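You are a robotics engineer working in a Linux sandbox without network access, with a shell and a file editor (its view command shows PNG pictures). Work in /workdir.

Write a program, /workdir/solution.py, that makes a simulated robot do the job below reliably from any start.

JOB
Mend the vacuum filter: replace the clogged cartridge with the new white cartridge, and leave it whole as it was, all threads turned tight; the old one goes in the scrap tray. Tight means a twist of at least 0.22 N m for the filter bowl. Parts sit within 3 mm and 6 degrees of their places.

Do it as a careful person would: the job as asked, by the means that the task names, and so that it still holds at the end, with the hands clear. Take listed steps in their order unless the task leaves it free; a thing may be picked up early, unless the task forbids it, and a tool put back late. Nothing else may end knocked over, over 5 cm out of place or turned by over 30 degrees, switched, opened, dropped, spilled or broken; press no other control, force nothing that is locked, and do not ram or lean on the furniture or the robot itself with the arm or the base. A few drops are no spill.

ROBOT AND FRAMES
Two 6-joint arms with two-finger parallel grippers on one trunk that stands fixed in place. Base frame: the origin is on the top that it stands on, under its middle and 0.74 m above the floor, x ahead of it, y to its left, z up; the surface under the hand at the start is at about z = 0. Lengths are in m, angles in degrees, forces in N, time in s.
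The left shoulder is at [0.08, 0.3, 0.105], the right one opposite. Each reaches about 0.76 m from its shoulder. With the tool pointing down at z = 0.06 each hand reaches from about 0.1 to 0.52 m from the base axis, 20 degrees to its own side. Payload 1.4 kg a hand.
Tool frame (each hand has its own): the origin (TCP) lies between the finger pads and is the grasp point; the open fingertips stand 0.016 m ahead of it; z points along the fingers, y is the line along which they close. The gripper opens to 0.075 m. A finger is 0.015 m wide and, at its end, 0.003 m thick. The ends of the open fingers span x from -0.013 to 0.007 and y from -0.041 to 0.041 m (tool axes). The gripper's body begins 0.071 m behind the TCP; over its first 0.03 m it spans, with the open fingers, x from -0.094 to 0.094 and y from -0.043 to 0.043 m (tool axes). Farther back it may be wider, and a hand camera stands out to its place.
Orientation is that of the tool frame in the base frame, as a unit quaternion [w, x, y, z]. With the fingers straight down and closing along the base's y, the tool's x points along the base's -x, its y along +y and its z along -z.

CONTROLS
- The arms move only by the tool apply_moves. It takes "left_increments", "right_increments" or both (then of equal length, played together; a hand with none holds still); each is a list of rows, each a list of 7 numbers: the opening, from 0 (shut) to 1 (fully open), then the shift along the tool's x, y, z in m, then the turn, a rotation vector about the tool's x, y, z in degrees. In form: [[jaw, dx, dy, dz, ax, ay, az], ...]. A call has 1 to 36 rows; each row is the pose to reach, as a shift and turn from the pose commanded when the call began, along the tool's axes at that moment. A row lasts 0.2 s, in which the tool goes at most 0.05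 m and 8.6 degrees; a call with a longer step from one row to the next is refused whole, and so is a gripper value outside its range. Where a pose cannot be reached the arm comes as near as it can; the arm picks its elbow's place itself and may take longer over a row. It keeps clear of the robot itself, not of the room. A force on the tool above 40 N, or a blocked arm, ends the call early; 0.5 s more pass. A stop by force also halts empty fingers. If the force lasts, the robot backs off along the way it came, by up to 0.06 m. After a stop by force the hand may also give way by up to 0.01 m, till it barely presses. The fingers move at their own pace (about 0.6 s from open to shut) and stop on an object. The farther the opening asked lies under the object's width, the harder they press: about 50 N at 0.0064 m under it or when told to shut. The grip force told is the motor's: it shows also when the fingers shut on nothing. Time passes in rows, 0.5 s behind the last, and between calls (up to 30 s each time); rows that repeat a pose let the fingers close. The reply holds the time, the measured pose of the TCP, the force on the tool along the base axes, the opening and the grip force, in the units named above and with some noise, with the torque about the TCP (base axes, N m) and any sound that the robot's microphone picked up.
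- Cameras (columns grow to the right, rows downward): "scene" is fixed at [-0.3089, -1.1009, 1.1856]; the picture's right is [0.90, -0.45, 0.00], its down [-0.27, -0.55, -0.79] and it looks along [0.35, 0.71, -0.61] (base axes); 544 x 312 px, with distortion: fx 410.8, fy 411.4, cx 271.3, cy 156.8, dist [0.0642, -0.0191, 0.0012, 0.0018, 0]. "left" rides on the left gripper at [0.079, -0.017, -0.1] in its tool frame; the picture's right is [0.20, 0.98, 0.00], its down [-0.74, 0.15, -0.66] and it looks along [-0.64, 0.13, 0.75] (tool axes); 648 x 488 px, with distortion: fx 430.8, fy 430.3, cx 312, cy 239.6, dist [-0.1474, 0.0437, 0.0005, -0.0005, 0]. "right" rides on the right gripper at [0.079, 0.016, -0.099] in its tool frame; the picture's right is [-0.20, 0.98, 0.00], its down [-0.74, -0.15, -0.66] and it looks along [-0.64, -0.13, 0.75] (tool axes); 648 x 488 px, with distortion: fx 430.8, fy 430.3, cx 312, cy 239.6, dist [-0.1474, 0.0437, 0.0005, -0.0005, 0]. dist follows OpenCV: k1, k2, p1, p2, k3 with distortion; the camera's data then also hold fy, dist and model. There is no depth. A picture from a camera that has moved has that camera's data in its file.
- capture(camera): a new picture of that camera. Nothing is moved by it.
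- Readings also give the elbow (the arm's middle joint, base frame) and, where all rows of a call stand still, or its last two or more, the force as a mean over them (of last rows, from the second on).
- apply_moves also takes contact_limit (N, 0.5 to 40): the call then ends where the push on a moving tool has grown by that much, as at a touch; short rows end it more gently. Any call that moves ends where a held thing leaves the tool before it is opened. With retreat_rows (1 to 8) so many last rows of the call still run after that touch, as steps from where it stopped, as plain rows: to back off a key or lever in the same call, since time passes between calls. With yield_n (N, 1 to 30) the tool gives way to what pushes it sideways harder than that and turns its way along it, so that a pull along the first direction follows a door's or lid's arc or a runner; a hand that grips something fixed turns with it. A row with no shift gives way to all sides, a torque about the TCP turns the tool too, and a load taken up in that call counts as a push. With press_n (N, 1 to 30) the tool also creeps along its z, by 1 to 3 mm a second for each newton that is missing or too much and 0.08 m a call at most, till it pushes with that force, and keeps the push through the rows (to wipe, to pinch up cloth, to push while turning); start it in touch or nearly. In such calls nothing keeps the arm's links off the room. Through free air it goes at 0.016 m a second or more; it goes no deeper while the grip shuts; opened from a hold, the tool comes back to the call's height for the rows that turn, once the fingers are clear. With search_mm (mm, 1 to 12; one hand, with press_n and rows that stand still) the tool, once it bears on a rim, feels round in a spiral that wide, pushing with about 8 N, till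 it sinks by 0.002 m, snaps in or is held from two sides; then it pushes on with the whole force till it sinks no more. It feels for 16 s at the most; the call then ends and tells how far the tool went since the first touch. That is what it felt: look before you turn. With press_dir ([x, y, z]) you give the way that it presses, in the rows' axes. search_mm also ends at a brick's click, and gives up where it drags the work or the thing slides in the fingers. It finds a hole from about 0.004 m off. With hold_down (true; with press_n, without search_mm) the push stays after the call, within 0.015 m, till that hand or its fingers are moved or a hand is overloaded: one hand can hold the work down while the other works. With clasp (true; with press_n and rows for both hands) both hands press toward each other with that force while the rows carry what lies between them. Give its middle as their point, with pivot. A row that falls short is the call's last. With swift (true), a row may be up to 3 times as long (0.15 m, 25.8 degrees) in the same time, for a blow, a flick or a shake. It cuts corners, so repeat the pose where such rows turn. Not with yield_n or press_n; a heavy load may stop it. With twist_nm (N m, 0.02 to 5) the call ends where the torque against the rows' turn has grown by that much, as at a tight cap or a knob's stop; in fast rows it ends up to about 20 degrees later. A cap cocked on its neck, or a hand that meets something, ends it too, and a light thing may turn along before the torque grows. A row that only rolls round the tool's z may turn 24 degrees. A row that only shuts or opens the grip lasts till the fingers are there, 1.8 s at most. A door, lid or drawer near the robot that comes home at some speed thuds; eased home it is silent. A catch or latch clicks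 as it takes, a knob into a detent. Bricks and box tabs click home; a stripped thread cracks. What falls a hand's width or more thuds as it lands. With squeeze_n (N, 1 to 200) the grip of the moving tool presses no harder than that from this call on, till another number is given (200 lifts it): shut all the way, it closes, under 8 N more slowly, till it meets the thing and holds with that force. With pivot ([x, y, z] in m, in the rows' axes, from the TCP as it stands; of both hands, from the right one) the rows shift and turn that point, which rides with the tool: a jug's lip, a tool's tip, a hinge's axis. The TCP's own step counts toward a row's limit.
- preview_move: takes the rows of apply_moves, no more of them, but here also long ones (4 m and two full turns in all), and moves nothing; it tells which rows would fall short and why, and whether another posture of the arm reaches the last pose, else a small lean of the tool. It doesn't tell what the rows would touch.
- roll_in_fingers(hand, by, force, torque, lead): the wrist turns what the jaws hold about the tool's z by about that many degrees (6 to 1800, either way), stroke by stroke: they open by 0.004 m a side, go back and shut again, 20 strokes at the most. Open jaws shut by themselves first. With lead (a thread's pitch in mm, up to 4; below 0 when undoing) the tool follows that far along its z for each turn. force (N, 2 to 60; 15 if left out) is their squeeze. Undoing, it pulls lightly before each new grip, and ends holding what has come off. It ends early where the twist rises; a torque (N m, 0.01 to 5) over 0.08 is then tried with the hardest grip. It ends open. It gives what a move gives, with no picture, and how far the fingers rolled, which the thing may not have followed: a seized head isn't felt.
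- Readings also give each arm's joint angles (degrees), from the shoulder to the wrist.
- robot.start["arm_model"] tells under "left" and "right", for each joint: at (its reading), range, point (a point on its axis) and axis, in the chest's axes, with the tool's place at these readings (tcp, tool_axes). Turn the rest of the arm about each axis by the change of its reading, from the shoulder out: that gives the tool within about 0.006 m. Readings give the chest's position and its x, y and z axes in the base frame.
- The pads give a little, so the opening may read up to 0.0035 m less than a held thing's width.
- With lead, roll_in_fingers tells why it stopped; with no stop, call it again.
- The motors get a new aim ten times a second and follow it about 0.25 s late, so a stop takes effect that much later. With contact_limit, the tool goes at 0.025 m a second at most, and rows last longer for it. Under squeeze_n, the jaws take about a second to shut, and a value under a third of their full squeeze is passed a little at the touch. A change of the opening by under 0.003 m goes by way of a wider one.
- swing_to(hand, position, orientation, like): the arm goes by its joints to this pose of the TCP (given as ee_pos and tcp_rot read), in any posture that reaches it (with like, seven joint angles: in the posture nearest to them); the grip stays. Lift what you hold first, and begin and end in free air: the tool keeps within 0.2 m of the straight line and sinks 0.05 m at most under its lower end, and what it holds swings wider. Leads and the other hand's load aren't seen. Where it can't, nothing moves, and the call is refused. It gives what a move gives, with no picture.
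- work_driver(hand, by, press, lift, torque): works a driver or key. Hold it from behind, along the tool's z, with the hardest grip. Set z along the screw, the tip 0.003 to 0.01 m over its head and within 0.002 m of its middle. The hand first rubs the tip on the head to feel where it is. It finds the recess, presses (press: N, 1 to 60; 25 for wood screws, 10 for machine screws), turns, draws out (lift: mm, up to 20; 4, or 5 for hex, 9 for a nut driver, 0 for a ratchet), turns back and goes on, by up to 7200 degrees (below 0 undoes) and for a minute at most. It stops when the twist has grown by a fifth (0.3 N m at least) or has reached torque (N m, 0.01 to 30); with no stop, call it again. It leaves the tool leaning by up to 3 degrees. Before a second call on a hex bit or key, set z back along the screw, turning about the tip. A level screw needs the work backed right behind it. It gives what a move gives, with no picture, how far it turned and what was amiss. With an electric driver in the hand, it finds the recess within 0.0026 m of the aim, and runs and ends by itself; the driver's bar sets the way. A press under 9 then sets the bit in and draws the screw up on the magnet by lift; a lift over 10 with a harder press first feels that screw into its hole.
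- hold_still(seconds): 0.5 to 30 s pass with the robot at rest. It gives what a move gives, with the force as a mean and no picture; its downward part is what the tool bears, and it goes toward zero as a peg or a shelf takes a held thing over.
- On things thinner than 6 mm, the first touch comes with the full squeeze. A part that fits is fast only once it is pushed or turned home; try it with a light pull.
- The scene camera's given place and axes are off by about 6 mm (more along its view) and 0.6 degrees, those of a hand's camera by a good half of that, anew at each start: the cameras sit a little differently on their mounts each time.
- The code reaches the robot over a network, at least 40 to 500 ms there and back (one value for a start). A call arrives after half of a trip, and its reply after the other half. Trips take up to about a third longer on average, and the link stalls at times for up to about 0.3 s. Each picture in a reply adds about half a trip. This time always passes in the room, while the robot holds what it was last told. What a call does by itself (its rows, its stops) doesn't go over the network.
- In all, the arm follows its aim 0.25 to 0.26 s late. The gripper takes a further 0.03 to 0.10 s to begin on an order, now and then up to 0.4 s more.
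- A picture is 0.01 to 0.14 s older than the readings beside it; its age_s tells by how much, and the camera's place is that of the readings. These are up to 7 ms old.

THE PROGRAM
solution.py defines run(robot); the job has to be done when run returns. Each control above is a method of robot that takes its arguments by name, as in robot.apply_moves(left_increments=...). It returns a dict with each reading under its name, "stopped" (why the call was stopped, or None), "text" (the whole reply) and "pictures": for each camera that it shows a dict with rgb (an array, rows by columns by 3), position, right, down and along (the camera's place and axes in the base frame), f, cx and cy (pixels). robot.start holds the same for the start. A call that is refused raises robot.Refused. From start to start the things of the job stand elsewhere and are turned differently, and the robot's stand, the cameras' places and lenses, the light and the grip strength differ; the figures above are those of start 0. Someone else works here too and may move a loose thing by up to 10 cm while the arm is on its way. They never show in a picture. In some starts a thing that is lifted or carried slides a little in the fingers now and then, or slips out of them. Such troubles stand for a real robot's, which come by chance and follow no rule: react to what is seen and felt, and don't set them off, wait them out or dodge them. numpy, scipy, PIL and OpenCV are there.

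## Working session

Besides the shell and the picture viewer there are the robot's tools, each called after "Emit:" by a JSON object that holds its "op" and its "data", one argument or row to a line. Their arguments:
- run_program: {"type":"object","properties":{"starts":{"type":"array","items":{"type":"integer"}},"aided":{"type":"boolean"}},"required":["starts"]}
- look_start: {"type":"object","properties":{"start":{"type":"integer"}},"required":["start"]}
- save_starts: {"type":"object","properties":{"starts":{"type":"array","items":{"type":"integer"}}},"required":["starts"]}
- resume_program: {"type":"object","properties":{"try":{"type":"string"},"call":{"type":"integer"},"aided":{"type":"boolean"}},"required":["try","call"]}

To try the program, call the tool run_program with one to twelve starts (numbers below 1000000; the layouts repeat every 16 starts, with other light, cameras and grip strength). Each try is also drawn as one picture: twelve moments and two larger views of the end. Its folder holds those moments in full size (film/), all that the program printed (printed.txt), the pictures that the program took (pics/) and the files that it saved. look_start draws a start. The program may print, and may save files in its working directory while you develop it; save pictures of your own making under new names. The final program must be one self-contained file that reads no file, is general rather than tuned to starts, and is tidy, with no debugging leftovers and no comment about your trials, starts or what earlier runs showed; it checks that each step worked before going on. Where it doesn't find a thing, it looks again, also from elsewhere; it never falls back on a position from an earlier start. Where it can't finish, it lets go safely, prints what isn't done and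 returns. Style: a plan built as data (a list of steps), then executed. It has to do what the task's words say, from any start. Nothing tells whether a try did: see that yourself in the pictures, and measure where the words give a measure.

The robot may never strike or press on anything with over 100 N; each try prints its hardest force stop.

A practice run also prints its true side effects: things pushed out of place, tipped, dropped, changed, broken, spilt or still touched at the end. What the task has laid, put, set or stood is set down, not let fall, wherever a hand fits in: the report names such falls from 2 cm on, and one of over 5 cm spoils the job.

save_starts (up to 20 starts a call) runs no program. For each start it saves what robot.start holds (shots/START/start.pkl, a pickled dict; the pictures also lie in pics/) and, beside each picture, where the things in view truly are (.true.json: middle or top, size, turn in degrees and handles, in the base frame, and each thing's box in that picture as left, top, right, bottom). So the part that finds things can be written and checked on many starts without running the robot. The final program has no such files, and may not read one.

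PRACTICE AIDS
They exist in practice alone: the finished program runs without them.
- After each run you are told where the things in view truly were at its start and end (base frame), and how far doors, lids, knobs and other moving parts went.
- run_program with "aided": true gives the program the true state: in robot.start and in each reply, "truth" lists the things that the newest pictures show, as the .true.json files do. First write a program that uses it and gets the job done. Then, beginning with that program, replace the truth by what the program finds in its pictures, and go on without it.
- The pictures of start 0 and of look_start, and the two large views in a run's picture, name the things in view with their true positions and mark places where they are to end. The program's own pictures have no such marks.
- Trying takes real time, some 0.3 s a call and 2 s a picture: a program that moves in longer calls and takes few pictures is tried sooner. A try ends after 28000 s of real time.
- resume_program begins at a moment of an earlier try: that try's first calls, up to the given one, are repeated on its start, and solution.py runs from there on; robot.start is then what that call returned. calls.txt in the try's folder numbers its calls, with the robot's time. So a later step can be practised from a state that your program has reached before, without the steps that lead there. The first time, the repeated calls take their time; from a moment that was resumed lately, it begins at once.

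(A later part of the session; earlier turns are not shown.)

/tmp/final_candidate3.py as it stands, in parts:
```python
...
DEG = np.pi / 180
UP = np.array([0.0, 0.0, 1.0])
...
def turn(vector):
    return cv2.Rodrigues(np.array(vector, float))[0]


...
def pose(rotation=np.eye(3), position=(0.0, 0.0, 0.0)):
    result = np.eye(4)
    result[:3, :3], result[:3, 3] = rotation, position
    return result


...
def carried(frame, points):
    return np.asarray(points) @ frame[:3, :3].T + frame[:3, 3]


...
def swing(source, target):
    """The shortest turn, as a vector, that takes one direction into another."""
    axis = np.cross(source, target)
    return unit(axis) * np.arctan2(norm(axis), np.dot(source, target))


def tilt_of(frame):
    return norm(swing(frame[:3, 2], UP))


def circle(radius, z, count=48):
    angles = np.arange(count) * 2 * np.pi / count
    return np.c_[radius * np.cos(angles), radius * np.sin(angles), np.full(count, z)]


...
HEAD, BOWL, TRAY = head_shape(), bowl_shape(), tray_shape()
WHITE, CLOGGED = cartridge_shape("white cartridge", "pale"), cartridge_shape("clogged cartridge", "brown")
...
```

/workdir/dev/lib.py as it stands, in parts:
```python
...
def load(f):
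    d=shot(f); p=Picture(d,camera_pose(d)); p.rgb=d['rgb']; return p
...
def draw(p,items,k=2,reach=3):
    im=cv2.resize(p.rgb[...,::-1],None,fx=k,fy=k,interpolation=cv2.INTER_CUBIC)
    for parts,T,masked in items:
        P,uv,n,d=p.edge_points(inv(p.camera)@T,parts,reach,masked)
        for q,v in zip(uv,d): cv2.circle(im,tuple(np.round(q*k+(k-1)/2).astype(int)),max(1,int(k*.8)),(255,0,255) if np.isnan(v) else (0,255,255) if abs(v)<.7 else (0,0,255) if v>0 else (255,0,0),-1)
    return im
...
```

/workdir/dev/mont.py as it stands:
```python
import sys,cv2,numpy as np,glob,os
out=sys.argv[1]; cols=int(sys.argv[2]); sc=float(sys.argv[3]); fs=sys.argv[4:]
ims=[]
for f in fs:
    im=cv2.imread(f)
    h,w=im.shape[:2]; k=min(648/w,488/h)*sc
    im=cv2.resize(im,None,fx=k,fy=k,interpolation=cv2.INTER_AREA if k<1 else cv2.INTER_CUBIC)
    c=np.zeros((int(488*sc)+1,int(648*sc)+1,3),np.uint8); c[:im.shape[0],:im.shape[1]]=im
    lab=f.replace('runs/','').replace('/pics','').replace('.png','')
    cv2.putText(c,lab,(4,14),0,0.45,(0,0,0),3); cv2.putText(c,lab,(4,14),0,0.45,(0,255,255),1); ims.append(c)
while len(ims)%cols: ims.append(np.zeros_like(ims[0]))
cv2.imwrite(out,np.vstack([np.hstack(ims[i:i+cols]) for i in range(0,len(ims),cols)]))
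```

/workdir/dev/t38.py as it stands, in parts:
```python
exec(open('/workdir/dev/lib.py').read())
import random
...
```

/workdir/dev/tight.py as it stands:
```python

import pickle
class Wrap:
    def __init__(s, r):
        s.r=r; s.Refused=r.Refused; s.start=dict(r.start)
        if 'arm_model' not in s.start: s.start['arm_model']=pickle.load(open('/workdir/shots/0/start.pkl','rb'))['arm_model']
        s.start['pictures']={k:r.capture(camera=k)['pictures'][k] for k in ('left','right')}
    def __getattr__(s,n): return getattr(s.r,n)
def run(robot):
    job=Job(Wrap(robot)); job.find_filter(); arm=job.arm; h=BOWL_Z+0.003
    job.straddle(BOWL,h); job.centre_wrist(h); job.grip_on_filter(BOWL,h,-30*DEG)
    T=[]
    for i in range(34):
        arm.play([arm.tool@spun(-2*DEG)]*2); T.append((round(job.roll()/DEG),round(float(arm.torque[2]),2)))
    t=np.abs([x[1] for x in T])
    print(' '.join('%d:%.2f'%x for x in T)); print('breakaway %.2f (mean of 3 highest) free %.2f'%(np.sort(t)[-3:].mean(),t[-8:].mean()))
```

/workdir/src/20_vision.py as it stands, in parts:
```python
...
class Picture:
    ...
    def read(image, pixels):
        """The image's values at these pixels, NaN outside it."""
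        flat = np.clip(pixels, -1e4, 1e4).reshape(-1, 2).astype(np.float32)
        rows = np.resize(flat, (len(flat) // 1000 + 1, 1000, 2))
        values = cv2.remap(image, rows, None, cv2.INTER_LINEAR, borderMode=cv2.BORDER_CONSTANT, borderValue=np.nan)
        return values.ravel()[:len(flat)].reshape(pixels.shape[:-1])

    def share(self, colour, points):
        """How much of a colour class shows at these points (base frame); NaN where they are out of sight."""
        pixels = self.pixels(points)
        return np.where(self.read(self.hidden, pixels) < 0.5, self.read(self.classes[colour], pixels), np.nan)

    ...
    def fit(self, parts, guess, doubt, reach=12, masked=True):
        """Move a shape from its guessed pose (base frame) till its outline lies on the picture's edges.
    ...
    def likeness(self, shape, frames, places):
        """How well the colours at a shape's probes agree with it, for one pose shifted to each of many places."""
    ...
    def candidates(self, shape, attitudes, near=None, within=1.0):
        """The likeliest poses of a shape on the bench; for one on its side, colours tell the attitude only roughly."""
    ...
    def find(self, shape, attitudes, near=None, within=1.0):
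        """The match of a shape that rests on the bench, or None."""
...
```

View /tmp/m1.png

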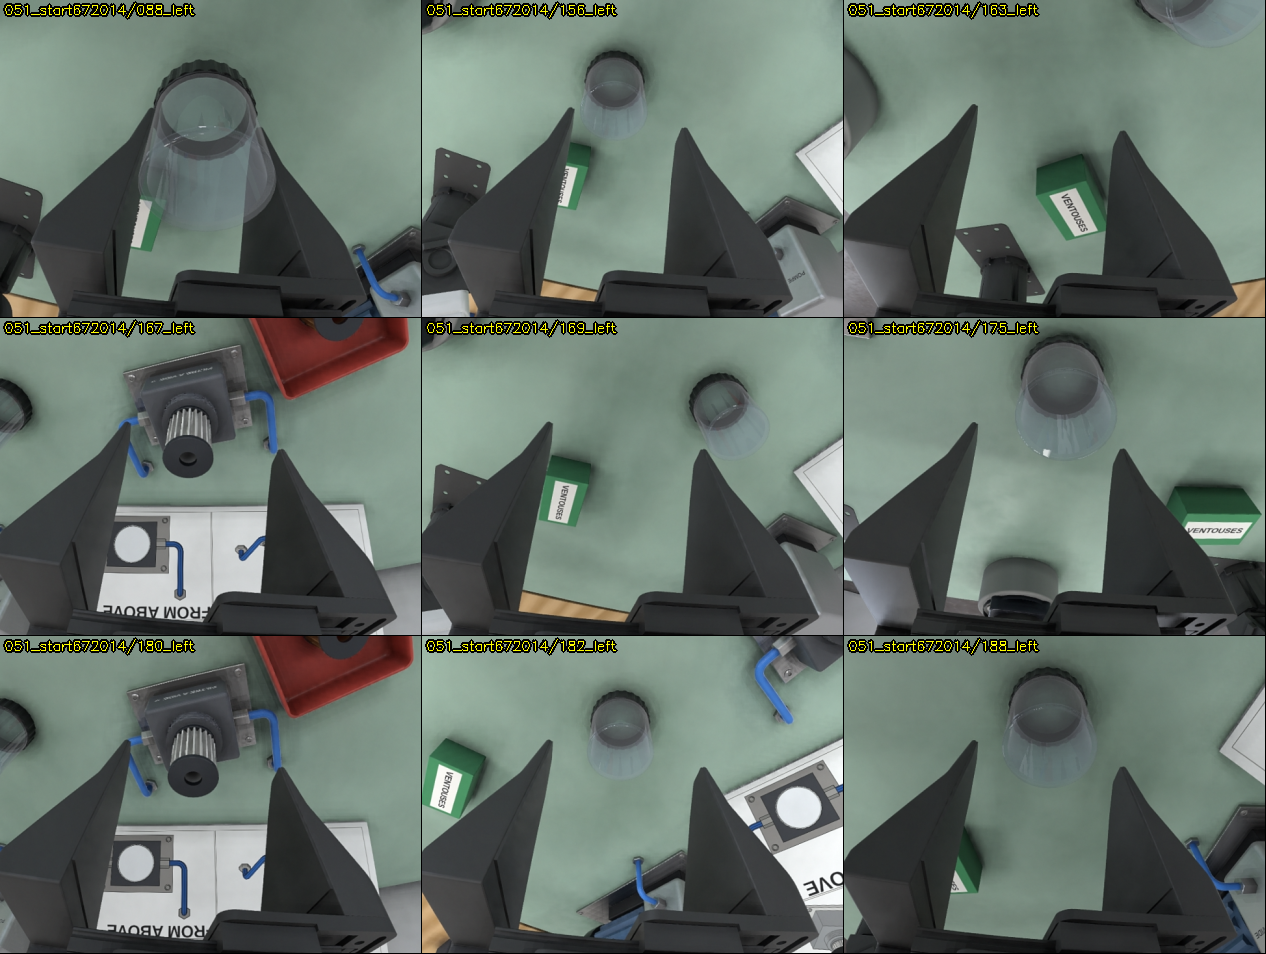

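```bash
cd /workdir && for s in 051_start560008 051_start752006 051_start624012 051_start656013 050_start368013 050_start384014; do echo "== $s"; ls runs/$s/pics | grep 'png' | sed 's/_left.png//' | tr '\n' ' '; echo; done; cat runs/051_start672014/pics/175_left.json | head -c 900; echo; cat dev/lib.py | head -60
```

```text
== 051_start560008
000 000_right.png 000_scene.png 003 006 008 011 014 016 021 024 026 029 088 092 101 105 108 116 120 128 131 136 140 143 148 150 152 158 160 166 170 172 178 182 185 189 191 193 195 197 200 204 208 210 261 
== 051_start752006
000 000_right.png 000_scene.png 003 006 009 014 017 019 022 091 095 104 108 111 118 121 129 132 137 142 145 150 152 154 160 162 168 172 174 180 184 188 191 193 195 198 200 204 208 211 262 
== 051_start624012
000 000_right.png 000_scene.png 003 006 008 010 013 015 020 022 025 027 082 087 095 099 102 110 113 121 123 129 134 136 138 144 147 150 155 157 159 165 167 172 176 179 182 184 187 189 191 193 197 201 204 263 
== 051_start656013
000 000_right.png 000_scene.png 003 006 008 010 013 016 020 023 025 028 094 098 107 111 113 120 124 131 134 139 144 146 152 156 159 164 166 168 170 176 178 183 188 191 194 197 199 201 203 207 211 214 265 
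== 050_start368013
000 000_right.png 000_scene.png 003 006 008 010 013 015 020 023 025 028 088 092 101 106 108 115 118 126 129 134 139 141 147 151 154 159 161 163 165 171 173 178 182 185 188 191 193 195 197 199 203 208 210 258 
== 050_start384014
000 000_right.png 000_scene.png 007 009 012 016 019 021 024 087 091 100 104 107 113 117 125 127 133 137 140 142 148 151 154 159 161 163 165 167 173 175 180 185 187 190 193 196 198 200 202 204 208 213 215 270 
{"position": [0.332, 0.0292, 0.2017], "right": [0.2548, -0.9626, 0.0931], "down": [-0.7462, -0.1345, 0.6521], "along": [-0.6151, -0.2355, -0.7524], "f": 430.8, "cx": 312.0, "cy": 239.6, "fy": 430.3, "dist": [-0.1474, 0.0437, 0.0005, -0.0005, 0], "model": "radial", "age_s": 0.026}
import glob,json,sys,pickle,os,time,warnings
for _f in sorted(glob.glob('/workdir/src/*.py')): exec(compile(open(_f).read(),_f,'exec'))
np.set_printoptions(precision=1,suppress=True,linewidth=200)
def shot(f):
    d=json.load(open(f.replace('.png','.json'))); d['rgb']=cv2.imread(f)[...,::-1].copy(); return d
def load(f):
    d=shot(f); p=Picture(d,camera_pose(d)); p.rgb=d['rgb']; return p
def nominal(side):
    s=1 if side=='left' else -1
    al=unit(np.array([-0.6433,0.1333*s,0.7539])); rt=unit(np.array([0.2029*s,0.9792,0])); rt=unit(rt-al*(rt@al))
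    return pose(np.array([rt,np.cross(al,rt),al]).T,[0.079,-0.0164*s,-0.0998])
def draw(p,items,k=2,reach=3):
    im=cv2.resize(p.rgb[...,::-1],None,fx=k,fy=k,interpolation=cv2.INTER_CUBIC)
    for parts,T,masked in items:
        P,uv,n,d=p.edge_points(inv(p.camera)@T,parts,reach,masked)
        for q,v in zip(uv,d): cv2.circle(im,tuple(np.round(q*k+(k-1)/2).astype(int)),max(1,int(k*.8)),(255,0,255) if np.isnan(v) else (0,255,255) if abs(v)<.7 else (0,0,255) if v>0 else (255,0,0),-1)
    return im
SH={s.name:s for s in (WHITE,CLOGGED,BOWL,TRAY,HEAD)}
def looks(run):
    log=pickle.load(open(f'/workdir/runs/{run}/log.pkl','rb'))
    fs=[f for f in sorted(glob.glob(f'/workdir/runs/{run}/pics/*.png')) if 'scene' not in f and '/000_' not in f]
    assert len(fs)>=len(log),(len(fs),len(log))
    for e,f in zip(log,fs): e['file']=f
    return log
def pic(e,mask_load=True):
    d=shot(e['file']); p=Picture(d,e['camera']); p.rgb=d['rgb']; p.hidden[int(.84*488):]=1
    p.hidden=np.maximum(p.hidden,p.cover(inv(e['mount']),finger_parts(e['opening']),3))
    if e['load'] and mask_load: p.hidden=np.maximum(p.hidden,p.cover(inv(e['mount'])@e['load'][1],RESTING[e['load'][0]][(e['load']+(0,))[2]].parts,3))
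    return p
def truth(e,name):
    for x in e['truth'] or []:
        if name in x['name'] and 'centre' in x: return np.array(x['centre']),x['yaw'],x['tilt']
```

```bash
cd /workdir && R=runs && python dev/mont.py /tmp/m2.png 6 0.42 \
$R/051_start560008/pics/160_left.png $R/051_start560008/pics/166_left.png $R/051_start560008/pics/172_left.png \
$R/051_start752006/pics/162_left.png $R/051_start752006/pics/168_left.png $R/051_start752006/pics/174_left.png \
$R/051_start624012/pics/123_left.png $R/051_start624012/pics/129_left.png $R/051_start624012/pics/136_left.png \
$R/051_start656013/pics/134_left.png $R/051_start656013/pics/139_left.png $R/051_start656013/pics/146_left.png \
$R/050_start368013/pics/129_left.png $R/050_start368013/pics/134_left.png $R/050_start368013/pics/141_left.png \
$R/050_start384014/pics/127_left.png $R/050_start384014/pics/133_left.png $R/050_start384014/pics/140_left.png
cat > /tmp/off.py <<'E'
exec(open('/workdir/dev/lib.py').read())
np.set_printoptions(precision=4)
def P(run,n):
    p=load(f'/workdir/runs/{run}/pics/{n}_left.png'); p.hidden[int(.84*488):]=1; return p
for run,ns,sh in [('051_start672014',['156','169','175','182','188'],BOWL),('051_start560008',['160','166','172'],BOWL),('051_start752006',['162','168','174'],BOWL),
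               ('051_start624012',['123','129','136','138'],WHITE),('051_start656013',['134','139','146'],WHITE),('050_start368013',['129','134','141'],WHITE),('050_start384014',['127','133','140','142'],WHITE)]:
    for n in ns:
        p=P(run,n); m=p.find(sh,[np.eye(4)])
        print(run,n,sh.name, None if m is None else (m.pose[:3,3].round(4),round(tilt_of(m.pose)/DEG,1),round(m.share,2),m.count))
E
python /tmp/off.py
```

```text
051_start672014 156 bowl None
051_start672014 169 bowl (array([ 0.261 , -0.0237,  0.005 ]), np.float64(7.0), 0.93, 147)
051_start672014 175 bowl None
051_start672014 182 bowl (array([ 0.2736, -0.0224,  0.0086]), np.float64(6.7), 0.92, 128)
051_start672014 188 bowl None
051_start560008 160 bowl (array([0.1663, 0.0312, 0.0037]), np.float64(1.1), 0.99, 132)
051_start560008 166 bowl None
051_start560008 172 bowl (array([0.1128, 0.0094, 0.0048]), np.float64(1.3), 0.89, 135)
051_start752006 162 bowl (array([0.2026, 0.0887, 0.0029]), np.float64(2.2), 0.94, 126)
051_start752006 168 bowl None
051_start752006 174 bowl (array([0.1814, 0.0244, 0.0045]), np.float64(2.4), 0.77, 114)
051_start624012 123 white cartridge (array([0.1968, 0.0549, 0.0059]), np.float64(2.5), 0.91, 90)
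051_start624012 129 white cartridge (array([0.0987, 0.0692, 0.0023]), np.float64(3.0), 0.97, 83)
051_start624012 136 white cartridge None
051_start624012 138 white cartridge (array([0.1059, 0.0705, 0.0066]), np.float64(2.5), 0.92, 97)
051_start656013 134 white cartridge (array([0.256 , 0.0554, 0.0036]), np.float64(1.9), 0.89, 87)
051_start656013 139 white cartridge None
051_start656013 146 white cartridge (array([0.3214, 0.015 , 0.0006]), np.float64(1.9), 0.93, 75)
050_start368013 129 white cartridge (array([0.2521, 0.0572, 0.0058]), np.float64(2.2), 0.9, 86)
050_start368013 134 white cartridge None
050_start368013 141 white cartridge (array([ 0.2198, -0.0244,  0.0061]), np.float64(2.0), 0.66, 63)
050_start384014 127 white cartridge (array([0.2539, 0.0692, 0.0046]), np.float64(5.6), 0.92, 94)
050_start384014 133 white cartridge None
050_start384014 140 white cartridge None
050_start384014 142 white cartridge (array([0.1765, 0.1366, 0.0023]), np.float64(5.8), 0.87, 91)
```

View /tmp/m2.png

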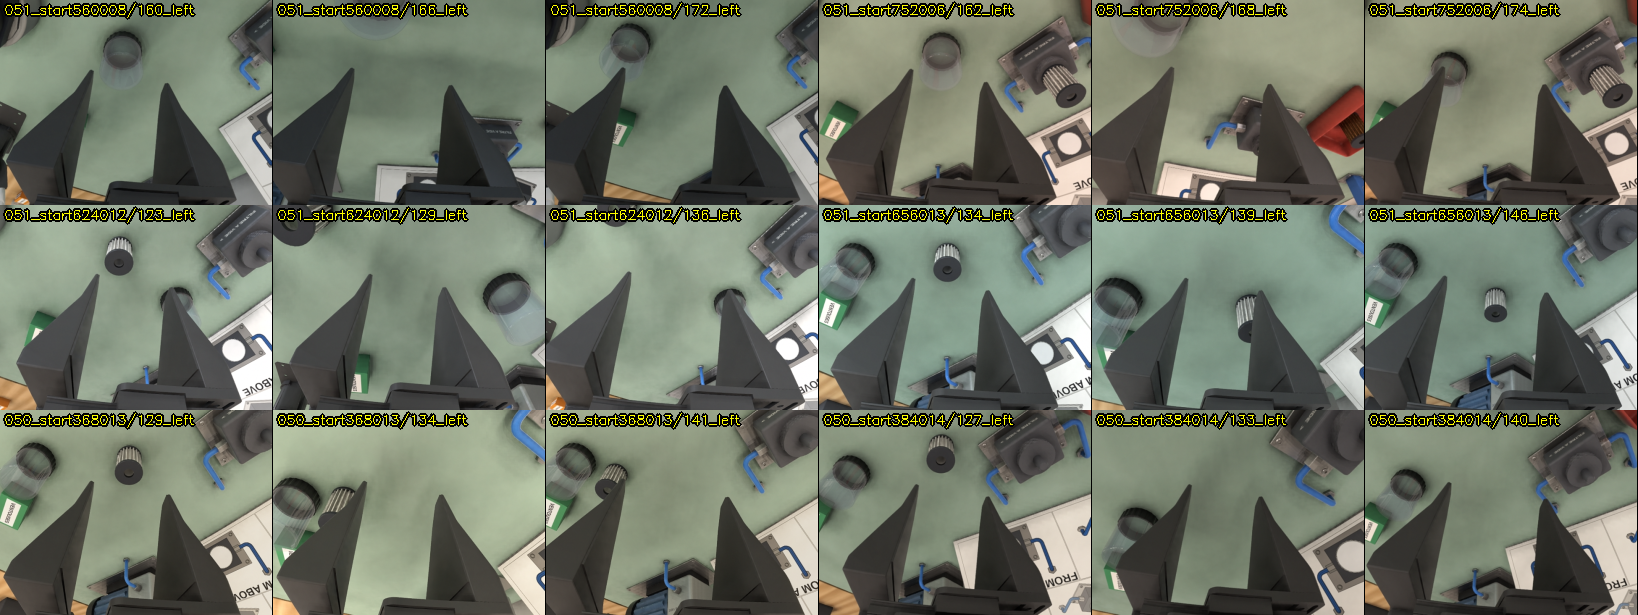

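```bash
cd /workdir && cat > /tmp/off2.py <<'E'
exec(open('/workdir/dev/lib.py').read())
np.set_printoptions(precision=4)
def P(run,n):
    p=load(f'/workdir/runs/{run}/pics/{n}_left.png'); p.hidden[int(.84*488):]=1; return p
ims=[]
for n in ['156','175','188']:
    p=P('051_start672014',n)
    c=p.candidates(BOWL,[np.eye(4)])
    print(n,'candidates',[x[:3,3].round(3) for x in c])
    for dg in (3,6):
        doubt=[0.01,0.01,0.01,dg*DEG,dg*DEG,1e-4]
        ms=[p.fit(BOWL.parts,g,doubt,16) for g in c]
        m=max(ms,key=merit_of)
        print('  doubt',dg,m.pose[:3,3].round(4),'tilt',(swing(UP,m.pose[:3,2])/DEG).round(1),round(m.share,2),m.count,'like',p.likeness(BOWL,m.pose,np.zeros((1,3)))[0].round(2))
        if dg==3: ims.append(draw(p,[(BOWL.parts,m.pose,True)],2)[0:480,380:900])
    # multi-start
    best=[]
    for g in c[:2]:
      for t in [np.zeros(3),*circle(6*DEG,0,6)]:
        for dz in (0,0.01):
            G=pose(turn(t),g[:3,3]+dz*UP)
            best.append(p.fit(BOWL.parts,G,[0.01,0.01,0.01,3*DEG,3*DEG,1e-4],16))
    m=max(best,key=merit_of); print('  multi',m.pose[:3,3].round(4),'tilt',(swing(UP,m.pose[:3,2])/DEG).round(1),round(m.share,2),m.count,'like',p.likeness(BOWL,m.pose,np.zeros((1,3)))[0].round(2))
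    for colour,probes in BOWL.probes: print('    ',colour,np.nanmean(p.share(colour,carried(m.pose,probes))).round(2))
cv2.imwrite('/tmp/m3.png',np.hstack(ims))
E
python /tmp/off2.py; for s in 544007 560008 576009 608011 624012 656013 672014 688015 704000 720010 736011 752006; do echo -n "$s: "; tail -1 runs/051_start$s/calls.txt; done
```

```text
156 candidates [array([ 0.18 , -0.076,  0.   ]), array([ 0.528, -0.132,  0.   ]), array([ 0.508, -0.124,  0.   ]), array([ 0.548, -0.132,  0.   ])]
  doubt 3 [ 0.1731 -0.0723  0.003 ] tilt [-1.1  2.4  0. ] 0.53 78 like 0.8
  doubt 6 [ 0.1727 -0.0722  0.0035] tilt [-1.6  3.   0. ] 0.54 80 like 0.8
  multi [ 0.1723 -0.0705  0.0107] tilt [-7.   0.4  0. ] 0.97 130 like 0.81
     dark 0.83
     haze 0.75
     bench 0.7
175 candidates [array([ 0.264, -0.024,  0.   ]), array([ 0.176, -0.204,  0.   ]), array([ 0.192, -0.192,  0.   ]), array([ 0.268, -0.004,  0.   ])]
  doubt 3 [ 0.2685 -0.0171  0.0053] tilt [-2.5 -4.3  0. ] 0.4 91 like 0.78
  doubt 6 [ 0.2663 -0.0177  0.0015] tilt [-5.5 -4.2  0. ] 0.42 90 like 0.8
  multi [ 0.2679 -0.017   0.0109] tilt [-6.  -0.4  0. ] 0.8 171 like 0.78
     dark 0.76
     haze 0.74
     bench 0.7
188 candidates [array([ 0.268, -0.02 ,  0.   ]), array([ 0.496, -0.14 ,  0.   ]), array([ 0.516, -0.148,  0.   ]), array([0.264, 0.   , 0.   ])]
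  doubt 3 [ 0.2688 -0.0174  0.002 ] tilt [-0.9  0.3  0. ] 0.48 105 like 0.86
  doubt 6 [ 0.2692 -0.0187  0.0055] tilt [-6.6 -0.8  0. ] 0.83 168 like 0.81
  multi [ 0.2692 -0.0188  0.0054] tilt [-6.6 -0.8  0. ] 0.84 170 like 0.8
     dark 0.77
     haze 0.73
     bench 0.76
544007: 217 465.5 s capture
560008: 221 476.6 s capture
576009: 219 419.3 s capture
608011: 253 523.6 s capture
624012: 225 438.0 s capture
656013: 227 463.6 s capture
672014: 244 459.5 s capture
688015: 210 417.6 s capture
704000: 217 423.2 s capture
720010: 250 498.3 s capture
736011: 248 556.4 s capture
752006: 221 535.3 s capture
```

View /tmp/m3.png

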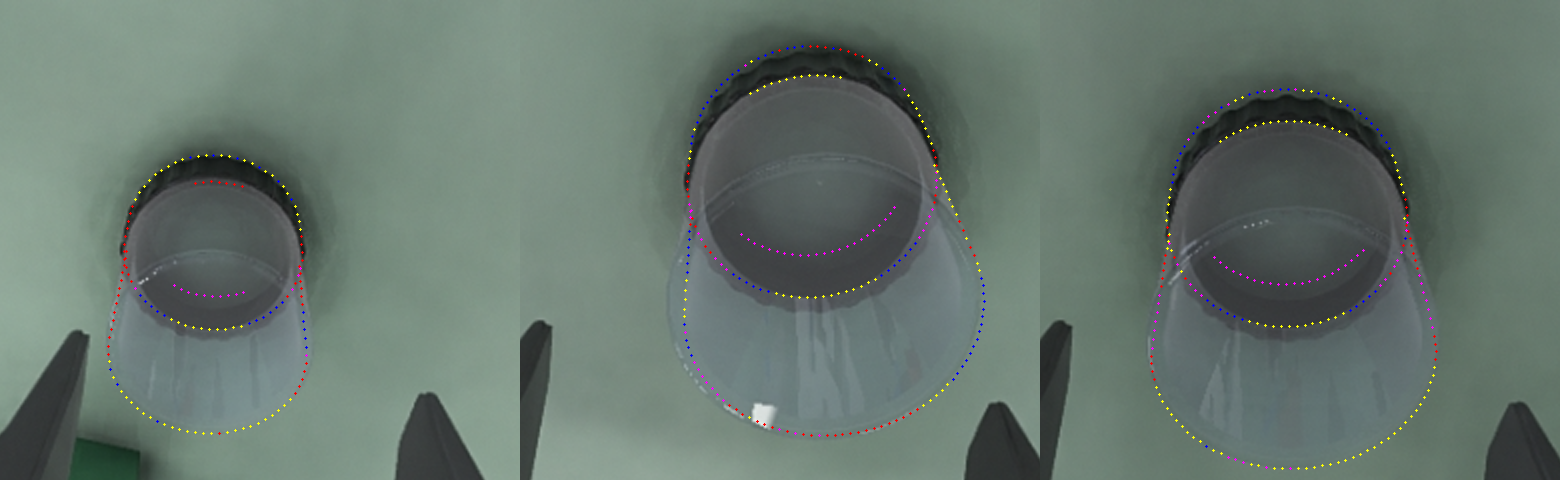

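```bash
cd /workdir && sed -i 's/job.find_filter();/job.search(HEAD); job.main=min(job.arms,key=lambda a: norm(a.points[0]-job.axis)); job.survey();/' dev/tight.py && cat /tmp/final_candidate3.py dev/tight.py > solution.py && python -m py_compile solution.py && tail -9 solution.py
```

```text
    def __getattr__(s,n): return getattr(s.r,n)
def run(robot):
    job=Job(Wrap(robot)); job.search(HEAD); job.main=min(job.arms,key=lambda a: norm(a.points[0]-job.axis)); job.survey(); arm=job.arm; h=BOWL_Z+0.003
    job.straddle(BOWL,h); job.centre_wrist(h); job.grip_on_filter(BOWL,h,-30*DEG)
    T=[]
    for i in range(34):
        arm.play([arm.tool@spun(-2*DEG)]*2); T.append((round(job.roll()/DEG),round(float(arm.torque[2]),2)))
    t=np.abs([x[1] for x in T])
    print(' '.join('%d:%.2f'%x for x in T)); print('breakaway %.2f (mean of 3 highest) free %.2f'%(np.sort(t)[-3:].mean(),t[-8:].mean()))
```

Emit:
{"op": "resume_program", "data": {
  "try": "runs/051_start672014",
  "call": 244
}}

```text
start 672014: the program ran to its end; ended at 518 s after 53 calls; force stops 0; side effects: lf bowl is still touched; picture: runs/052_start672014/film.png
truly, at the start (base frame, m): white cartridge middle [0.247, 0.103, 0.024], turned 50.0 degrees; filter bowl middle [0.32, 0.2, 0.074], turned -90.0 degrees; clogged cartridge middle [0.32, 0.2, 0.076], turned -90.0 degrees; scrap tray top [0.259, 0.322, 0.004], turned -74.0 degrees; scrap tray middle [0.259, 0.322, 0.018], turned -74.0 degrees; leaflet middle [0.564, 0.167, 0.133], turned -103.0 degrees; red cap middle [0.31, 0.495, 0.008], turned -180.0 degrees; blue plug middle [0.37, 0.554, 0.008], turned -90.0 degrees; suction cup pack middle [0.18, -0.16, 0.018], turned -80.0 degrees; blue lead middle [0.254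, 0.598, 0.003]; blue plug middle [0.37, 0.642, 0.008], turned -90.0 degrees
truly, at the end (base frame, m): white cartridge middle [0.32, 0.2, 0.076], turned 97.0 degrees; filter bowl middle [0.32, 0.2, 0.075], turned -39.0 degrees; clogged cartridge middle [0.257, 0.322, 0.028], turned -61.0 degrees; scrap tray top [0.259, 0.322, 0.004], turned -74.0 degrees; scrap tray middle [0.259, 0.322, 0.018], turned -74.0 degrees; leaflet middle [0.564, 0.167, 0.133], turned -103.0 degrees; suction cup pack middle [0.18, -0.16, 0.018], turned -80.0 degrees; red cap middle [0.31, 0.495, 0.008], turned -180.0 degrees; blue plug middle [0.37, 0.554, 0.008], turned -90.0 degrees; blue lead middle [0.254, 0.598, 0.003]
-29:-0.31 -28:-0.40 -26:-0.42 -24:-0.41 -22:-0.40 -20:-0.37 -18:-0.34 -15:-0.32 -14:-0.27 -12:-0.26 -9:-0.20 -7:-0.17 -5:-0.15 -2:-0.13 0:-0.10 2:-0.07 4:-0.04 6:-0.12 8:-0.07 9:-0.07 12:-0.07 14:-0.07 16:-0.08 18:-0.06 19:-0.04 22:-0.09 23:-0.09 26:-0.11 28:-0.09 30:-0.05 32:-0.07 34:-0.10 35:-0.09 38:-0.03
breakaway 0.41 (mean of 3 highest) free 0.08
```

Emit:
{"op": "resume_program", "data": {
  "try": "runs/051_start576009",
  "call": 219
}}

```text
start 576009: the program ran to its end; ended at 478 s after 53 calls; force stops 0; side effects: lf bowl is still touched; picture: runs/053_start576009/film.png
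truly, at the start (base frame, m): white cartridge middle [0.374, 0.172, 0.024], turned 102.0 degrees; filter bowl middle [0.27, 0.15, 0.074], turned -90.0 degrees; clogged cartridge middle [0.27, 0.15, 0.076], turned -90.0 degrees; scrap tray top [0.235, 0.338, 0.004], turned -88.0 degrees; scrap tray middle [0.235, 0.338, 0.018], turned -88.0 degrees; leaflet middle [0.519, 0.118, 0.133], turned -92.0 degrees; red cap middle [0.26, 0.445, 0.008], turned -180.0 degrees; blue plug middle [0.32, 0.504, 0.008], turned -90.0 degrees; suction cup pack middle [0.13, -0.21, 0.018], turned -80.0 degrees; blue lead middle [0.204, 0.548, 0.003]
truly, at the end (base frame, m): white cartridge middle [0.27, 0.15, 0.076], turned 168.0 degrees; filter bowl middle [0.27, 0.15, 0.075], turned -6.0 degrees; clogged cartridge middle [0.234, 0.339, 0.028], turned -43.0 degrees; scrap tray top [0.235, 0.338, 0.004], turned -88.0 degrees; scrap tray middle [0.235, 0.338, 0.018], turned -88.0 degrees; leaflet middle [0.519, 0.118, 0.133], turned -92.0 degrees; suction cup pack middle [0.13, -0.21, 0.018], turned -80.0 degrees; red cap middle [0.26, 0.445, 0.008], turned -180.0 degrees; blue plug middle [0.32, 0.504, 0.008], turned -90.0 degrees; blue lead middle [0.204, 0.548, 0.003]
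-30:-0.33 -28:-0.39 -26:-0.43 -24:-0.44 -22:-0.42 -20:-0.40 -18:-0.32 -16:-0.30 -13:-0.31 -11:-0.22 -9:-0.25 -7:-0.19 -5:-0.13 -3:-0.06 0:-0.11 2:-0.08 4:-0.07 6:-0.06 8:-0.06 9:-0.06 11:-0.08 13:-0.07 15:-0.06 17:-0.06 20:-0.08 21:-0.07 24:-0.15 26:-0.07 28:-0.10 29:-0.02 32:-0.08 33:-0.13 36:-0.09 37:-0.09
breakaway 0.43 (mean of 3 highest) free 0.09
```

Emit:
{"op": "resume_program", "data": {
  "try": "runs/051_start736011",
  "call": 248
}}

```text
start 736011: the program ran to its end; ended at 634 s after 53 calls; force stops 0; side effects: lf bowl is still touched; picture: runs/054_start736011/film.png
truly, at the start (base frame, m): white cartridge middle [0.303, -0.183, 0.024], turned -167.0 degrees; filter bowl middle [0.32, 0.1, 0.074], turned -90.0 degrees; clogged cartridge middle [0.32, 0.1, 0.076], turned -90.0 degrees; scrap tray top [0.374, 0.28, 0.004], turned -108.0 degrees; scrap tray middle [0.374, 0.28, 0.018], turned -108.0 degrees; red cap middle [0.31, 0.395, 0.008], turned -180.0 degrees; blue plug middle [0.37, 0.454, 0.008], turned -90.0 degrees; leaflet middle [0.599, 0.168, 0.133], turned -94.0 degrees; blue plug middle [0.37, 0.542, 0.008], turned -90.0 degrees; blue lead middle [0.254, 0.498, 0.003]; black plug middle [0.37, 0.59, 0.008], turned -90.0 degrees; black lead middle [0.254, 0.634, 0.003]
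truly, at the end (base frame, m): white cartridge middle [0.32, 0.1, 0.076], turned 174.0 degrees; filter bowl middle [0.32, 0.1, 0.075], turned -127.0 degrees; clogged cartridge middle [0.374, 0.28, 0.028], turned -55.0 degrees; scrap tray top [0.374, 0.28, 0.004], turned -108.0 degrees; scrap tray middle [0.374, 0.28, 0.018], turned -108.0 degrees; leaflet middle [0.599, 0.168, 0.133], turned -94.0 degrees; red cap middle [0.31, 0.395, 0.008], turned -180.0 degrees; blue plug middle [0.37, 0.454, 0.008], turned -90.0 degrees; blue lead middle [0.254, 0.498, 0.003]
-30:-0.21 -29:-0.37 -27:-0.40 -25:-0.42 -23:-0.40 -21:-0.38 -19:-0.40 -16:-0.36 -14:-0.30 -12:-0.29 -10:-0.25 -7:-0.19 -5:-0.17 -3:-0.15 -1:-0.14 2:-0.06 4:-0.06 6:-0.04 7:-0.10 10:-0.05 12:-0.08 13:-0.04 16:-0.07 18:-0.05 20:-0.05 22:-0.07 24:-0.12 26:-0.09 28:-0.10 30:-0.07 32:-0.03 34:-0.06 36:-0.04 38:-0.09
breakaway 0.41 (mean of 3 highest) free 0.07
```

Emit:
{"op": "resume_program", "data": {
  "try": "runs/051_start752006",
  "call": 221
}}

```text
start 752006: the program ran to its end; ended at 617 s after 53 calls; force stops 0; side effects: lf bowl is still touched; picture: runs/055_start752006/film.png
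truly, at the start (base frame, m): white cartridge middle [0.426, 0.01, 0.024], turned 121.0 degrees; filter bowl middle [0.32, 0.2, 0.074], turned -90.0 degrees; clogged cartridge middle [0.32, 0.2, 0.076], turned -90.0 degrees; scrap tray top [0.266, 0.339, 0.004], turned -100.0 degrees; scrap tray middle [0.266, 0.339, 0.018], turned -100.0 degrees; leaflet middle [0.593, 0.27, 0.133], turned -92.0 degrees; red cap middle [0.31, 0.495, 0.008], turned -180.0 degrees; suction cup pack middle [0.18, -0.16, 0.018], turned -80.0 degrees; blue plug middle [0.37, 0.554, 0.008], turned -90.0 degrees; blue lead middle [0.254, 0.598, 0.003]; blue plug middle [0.37, 0.642, 0.008], turned -90.0 degrees; black plug middle [0.37, 0.69, 0.008], turned -90.0 degrees; fitting pack middle [0.21, -0.675, 0.014], turned -95.0 degrees; label feeder middle [0.396, -0.735, 0.038], turned -90.0 degrees
truly, at the end (base frame, m): white cartridge middle [0.32, 0.2, 0.076], turned 20.0 degrees; filter bowl middle [0.32, 0.2, 0.075], turned 121.0 degrees; clogged cartridge middle [0.265, 0.338, 0.028], turned -58.0 degrees; scrap tray top [0.266, 0.339, 0.004], turned -100.0 degrees; scrap tray middle [0.266, 0.339, 0.018], turned -100.0 degrees; leaflet middle [0.593, 0.27, 0.133], turned -92.0 degrees; suction cup pack middle [0.18, -0.16, 0.018], turned -80.0 degrees; red cap middle [0.31, 0.495, 0.008], turned -180.0 degrees; blue plug middle [0.37, 0.554, 0.008], turned -90.0 degrees; blue lead middle [0.254, 0.598, 0.003]; fitting pack middle [0.21, -0.675, 0.014], turned -95.0 degrees; label feeder middle [0.396, -0.735, 0.038], turned -90.0 degrees
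-30:-0.26 -28:-0.38 -27:-0.41 -25:-0.39 -23:-0.38 -21:-0.38 -19:-0.36 -17:-0.37 -14:-0.31 -13:-0.32 -10:-0.27 -8:-0.22 -6:-0.18 -3:-0.13 -1:-0.13 1:-0.09 3:-0.06 5:-0.08 7:-0.05 9:-0.03 11:-0.06 13:-0.11 15:-0.09 17:-0.09 19:-0.09 21:-0.09 23:-0.04 25:-0.06 27:-0.05 29:-0.07 31:-0.05 33:-0.04 35:-0.06 37:-0.09
breakaway 0.39 (mean of 3 highest) free 0.06
```

```bash
cd /workdir && md5sum solution.py && cp /tmp/final_candidate3.py solution.py && python -m py_compile solution.py && md5sum solution.py runs/050_start*/solution.py runs/051_start*/solution.py | awk '{print $1}' | sort | uniq -c && wc -l solution.py && grep -nE "pickle|open\(|truth|/workdir|imwrite|aided|Wrap" solution.py; tail -9 solution.py; echo ---; cat runs/050_start*/printed.txt runs/051_start*/printed.txt | sort | uniq -c
python dev/mont.py /tmp/ends.png 4 0.62 $(for d in runs/051_start*; do ls $d/pics/*_left.png | sort | tail -1; done)
```

```text
5f494af51ed2efa68196b16d1c63abee  solution.py
     25 605dbdb09731ac215468e2c41a872573
1304 solution.py

def run(robot):
    job = Job(robot)
    for index, step in enumerate(PLAN):
        if not carry_out(job, step):
            job.give_up()
            print("Not done: " + "; ".join(left.aim for left in PLAN[index:]))
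            return
    print("The filter is mended.")
---
     24 The filter is mended.
      4 fit the white cartridge: the white cartridge is no longer where it was
      4 set the bowl on its thread: the bowl is no longer where it was
```

View /tmp/ends.png

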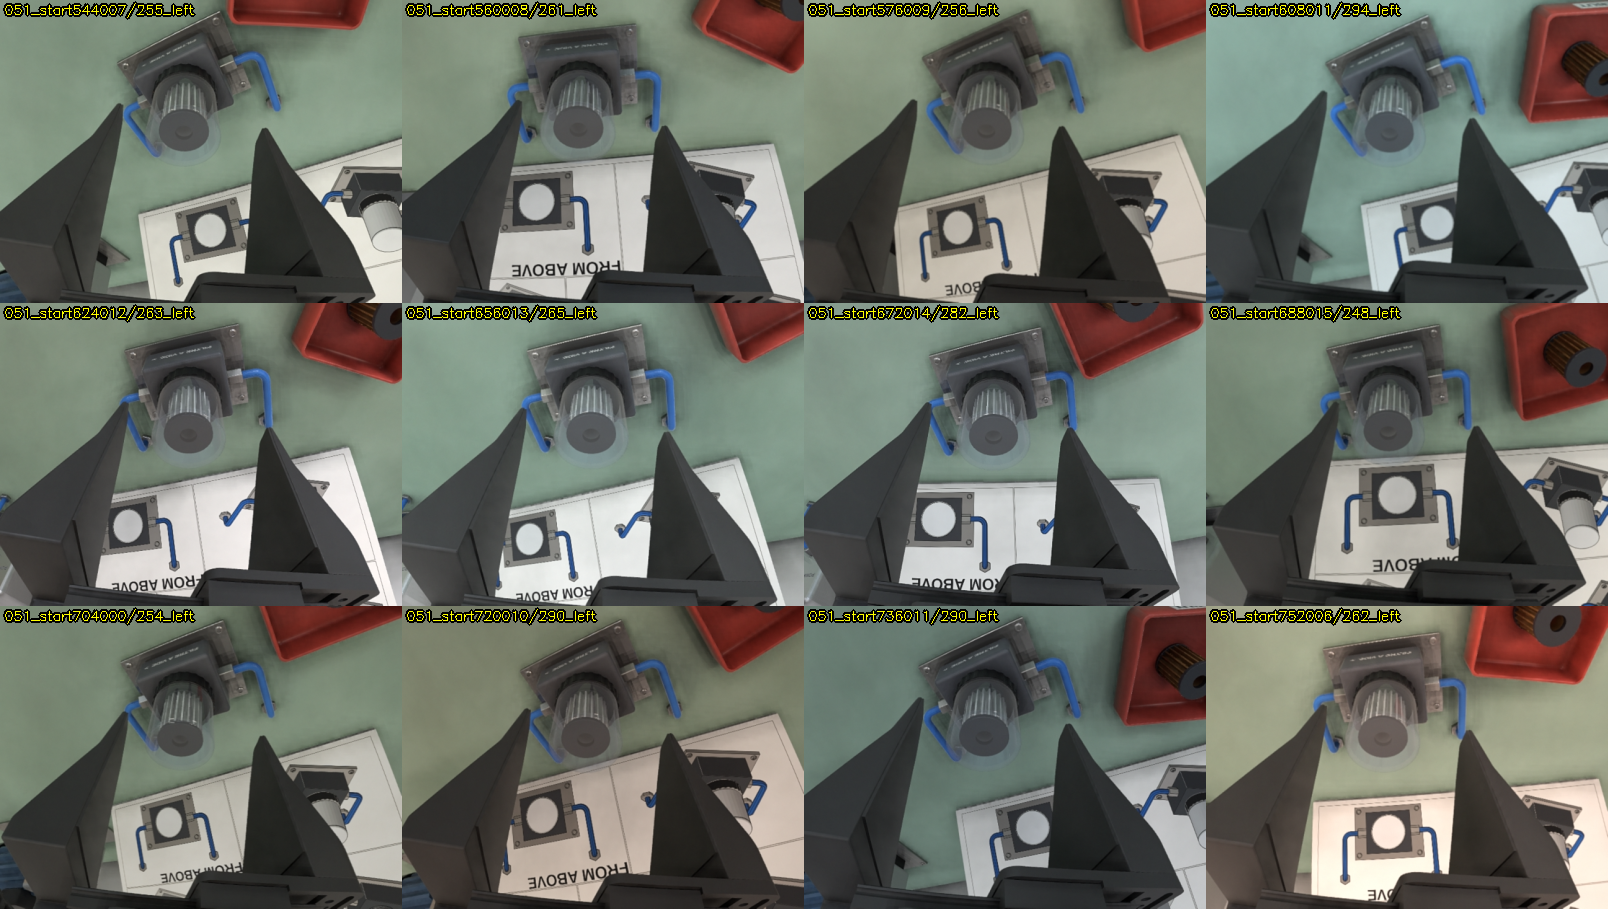

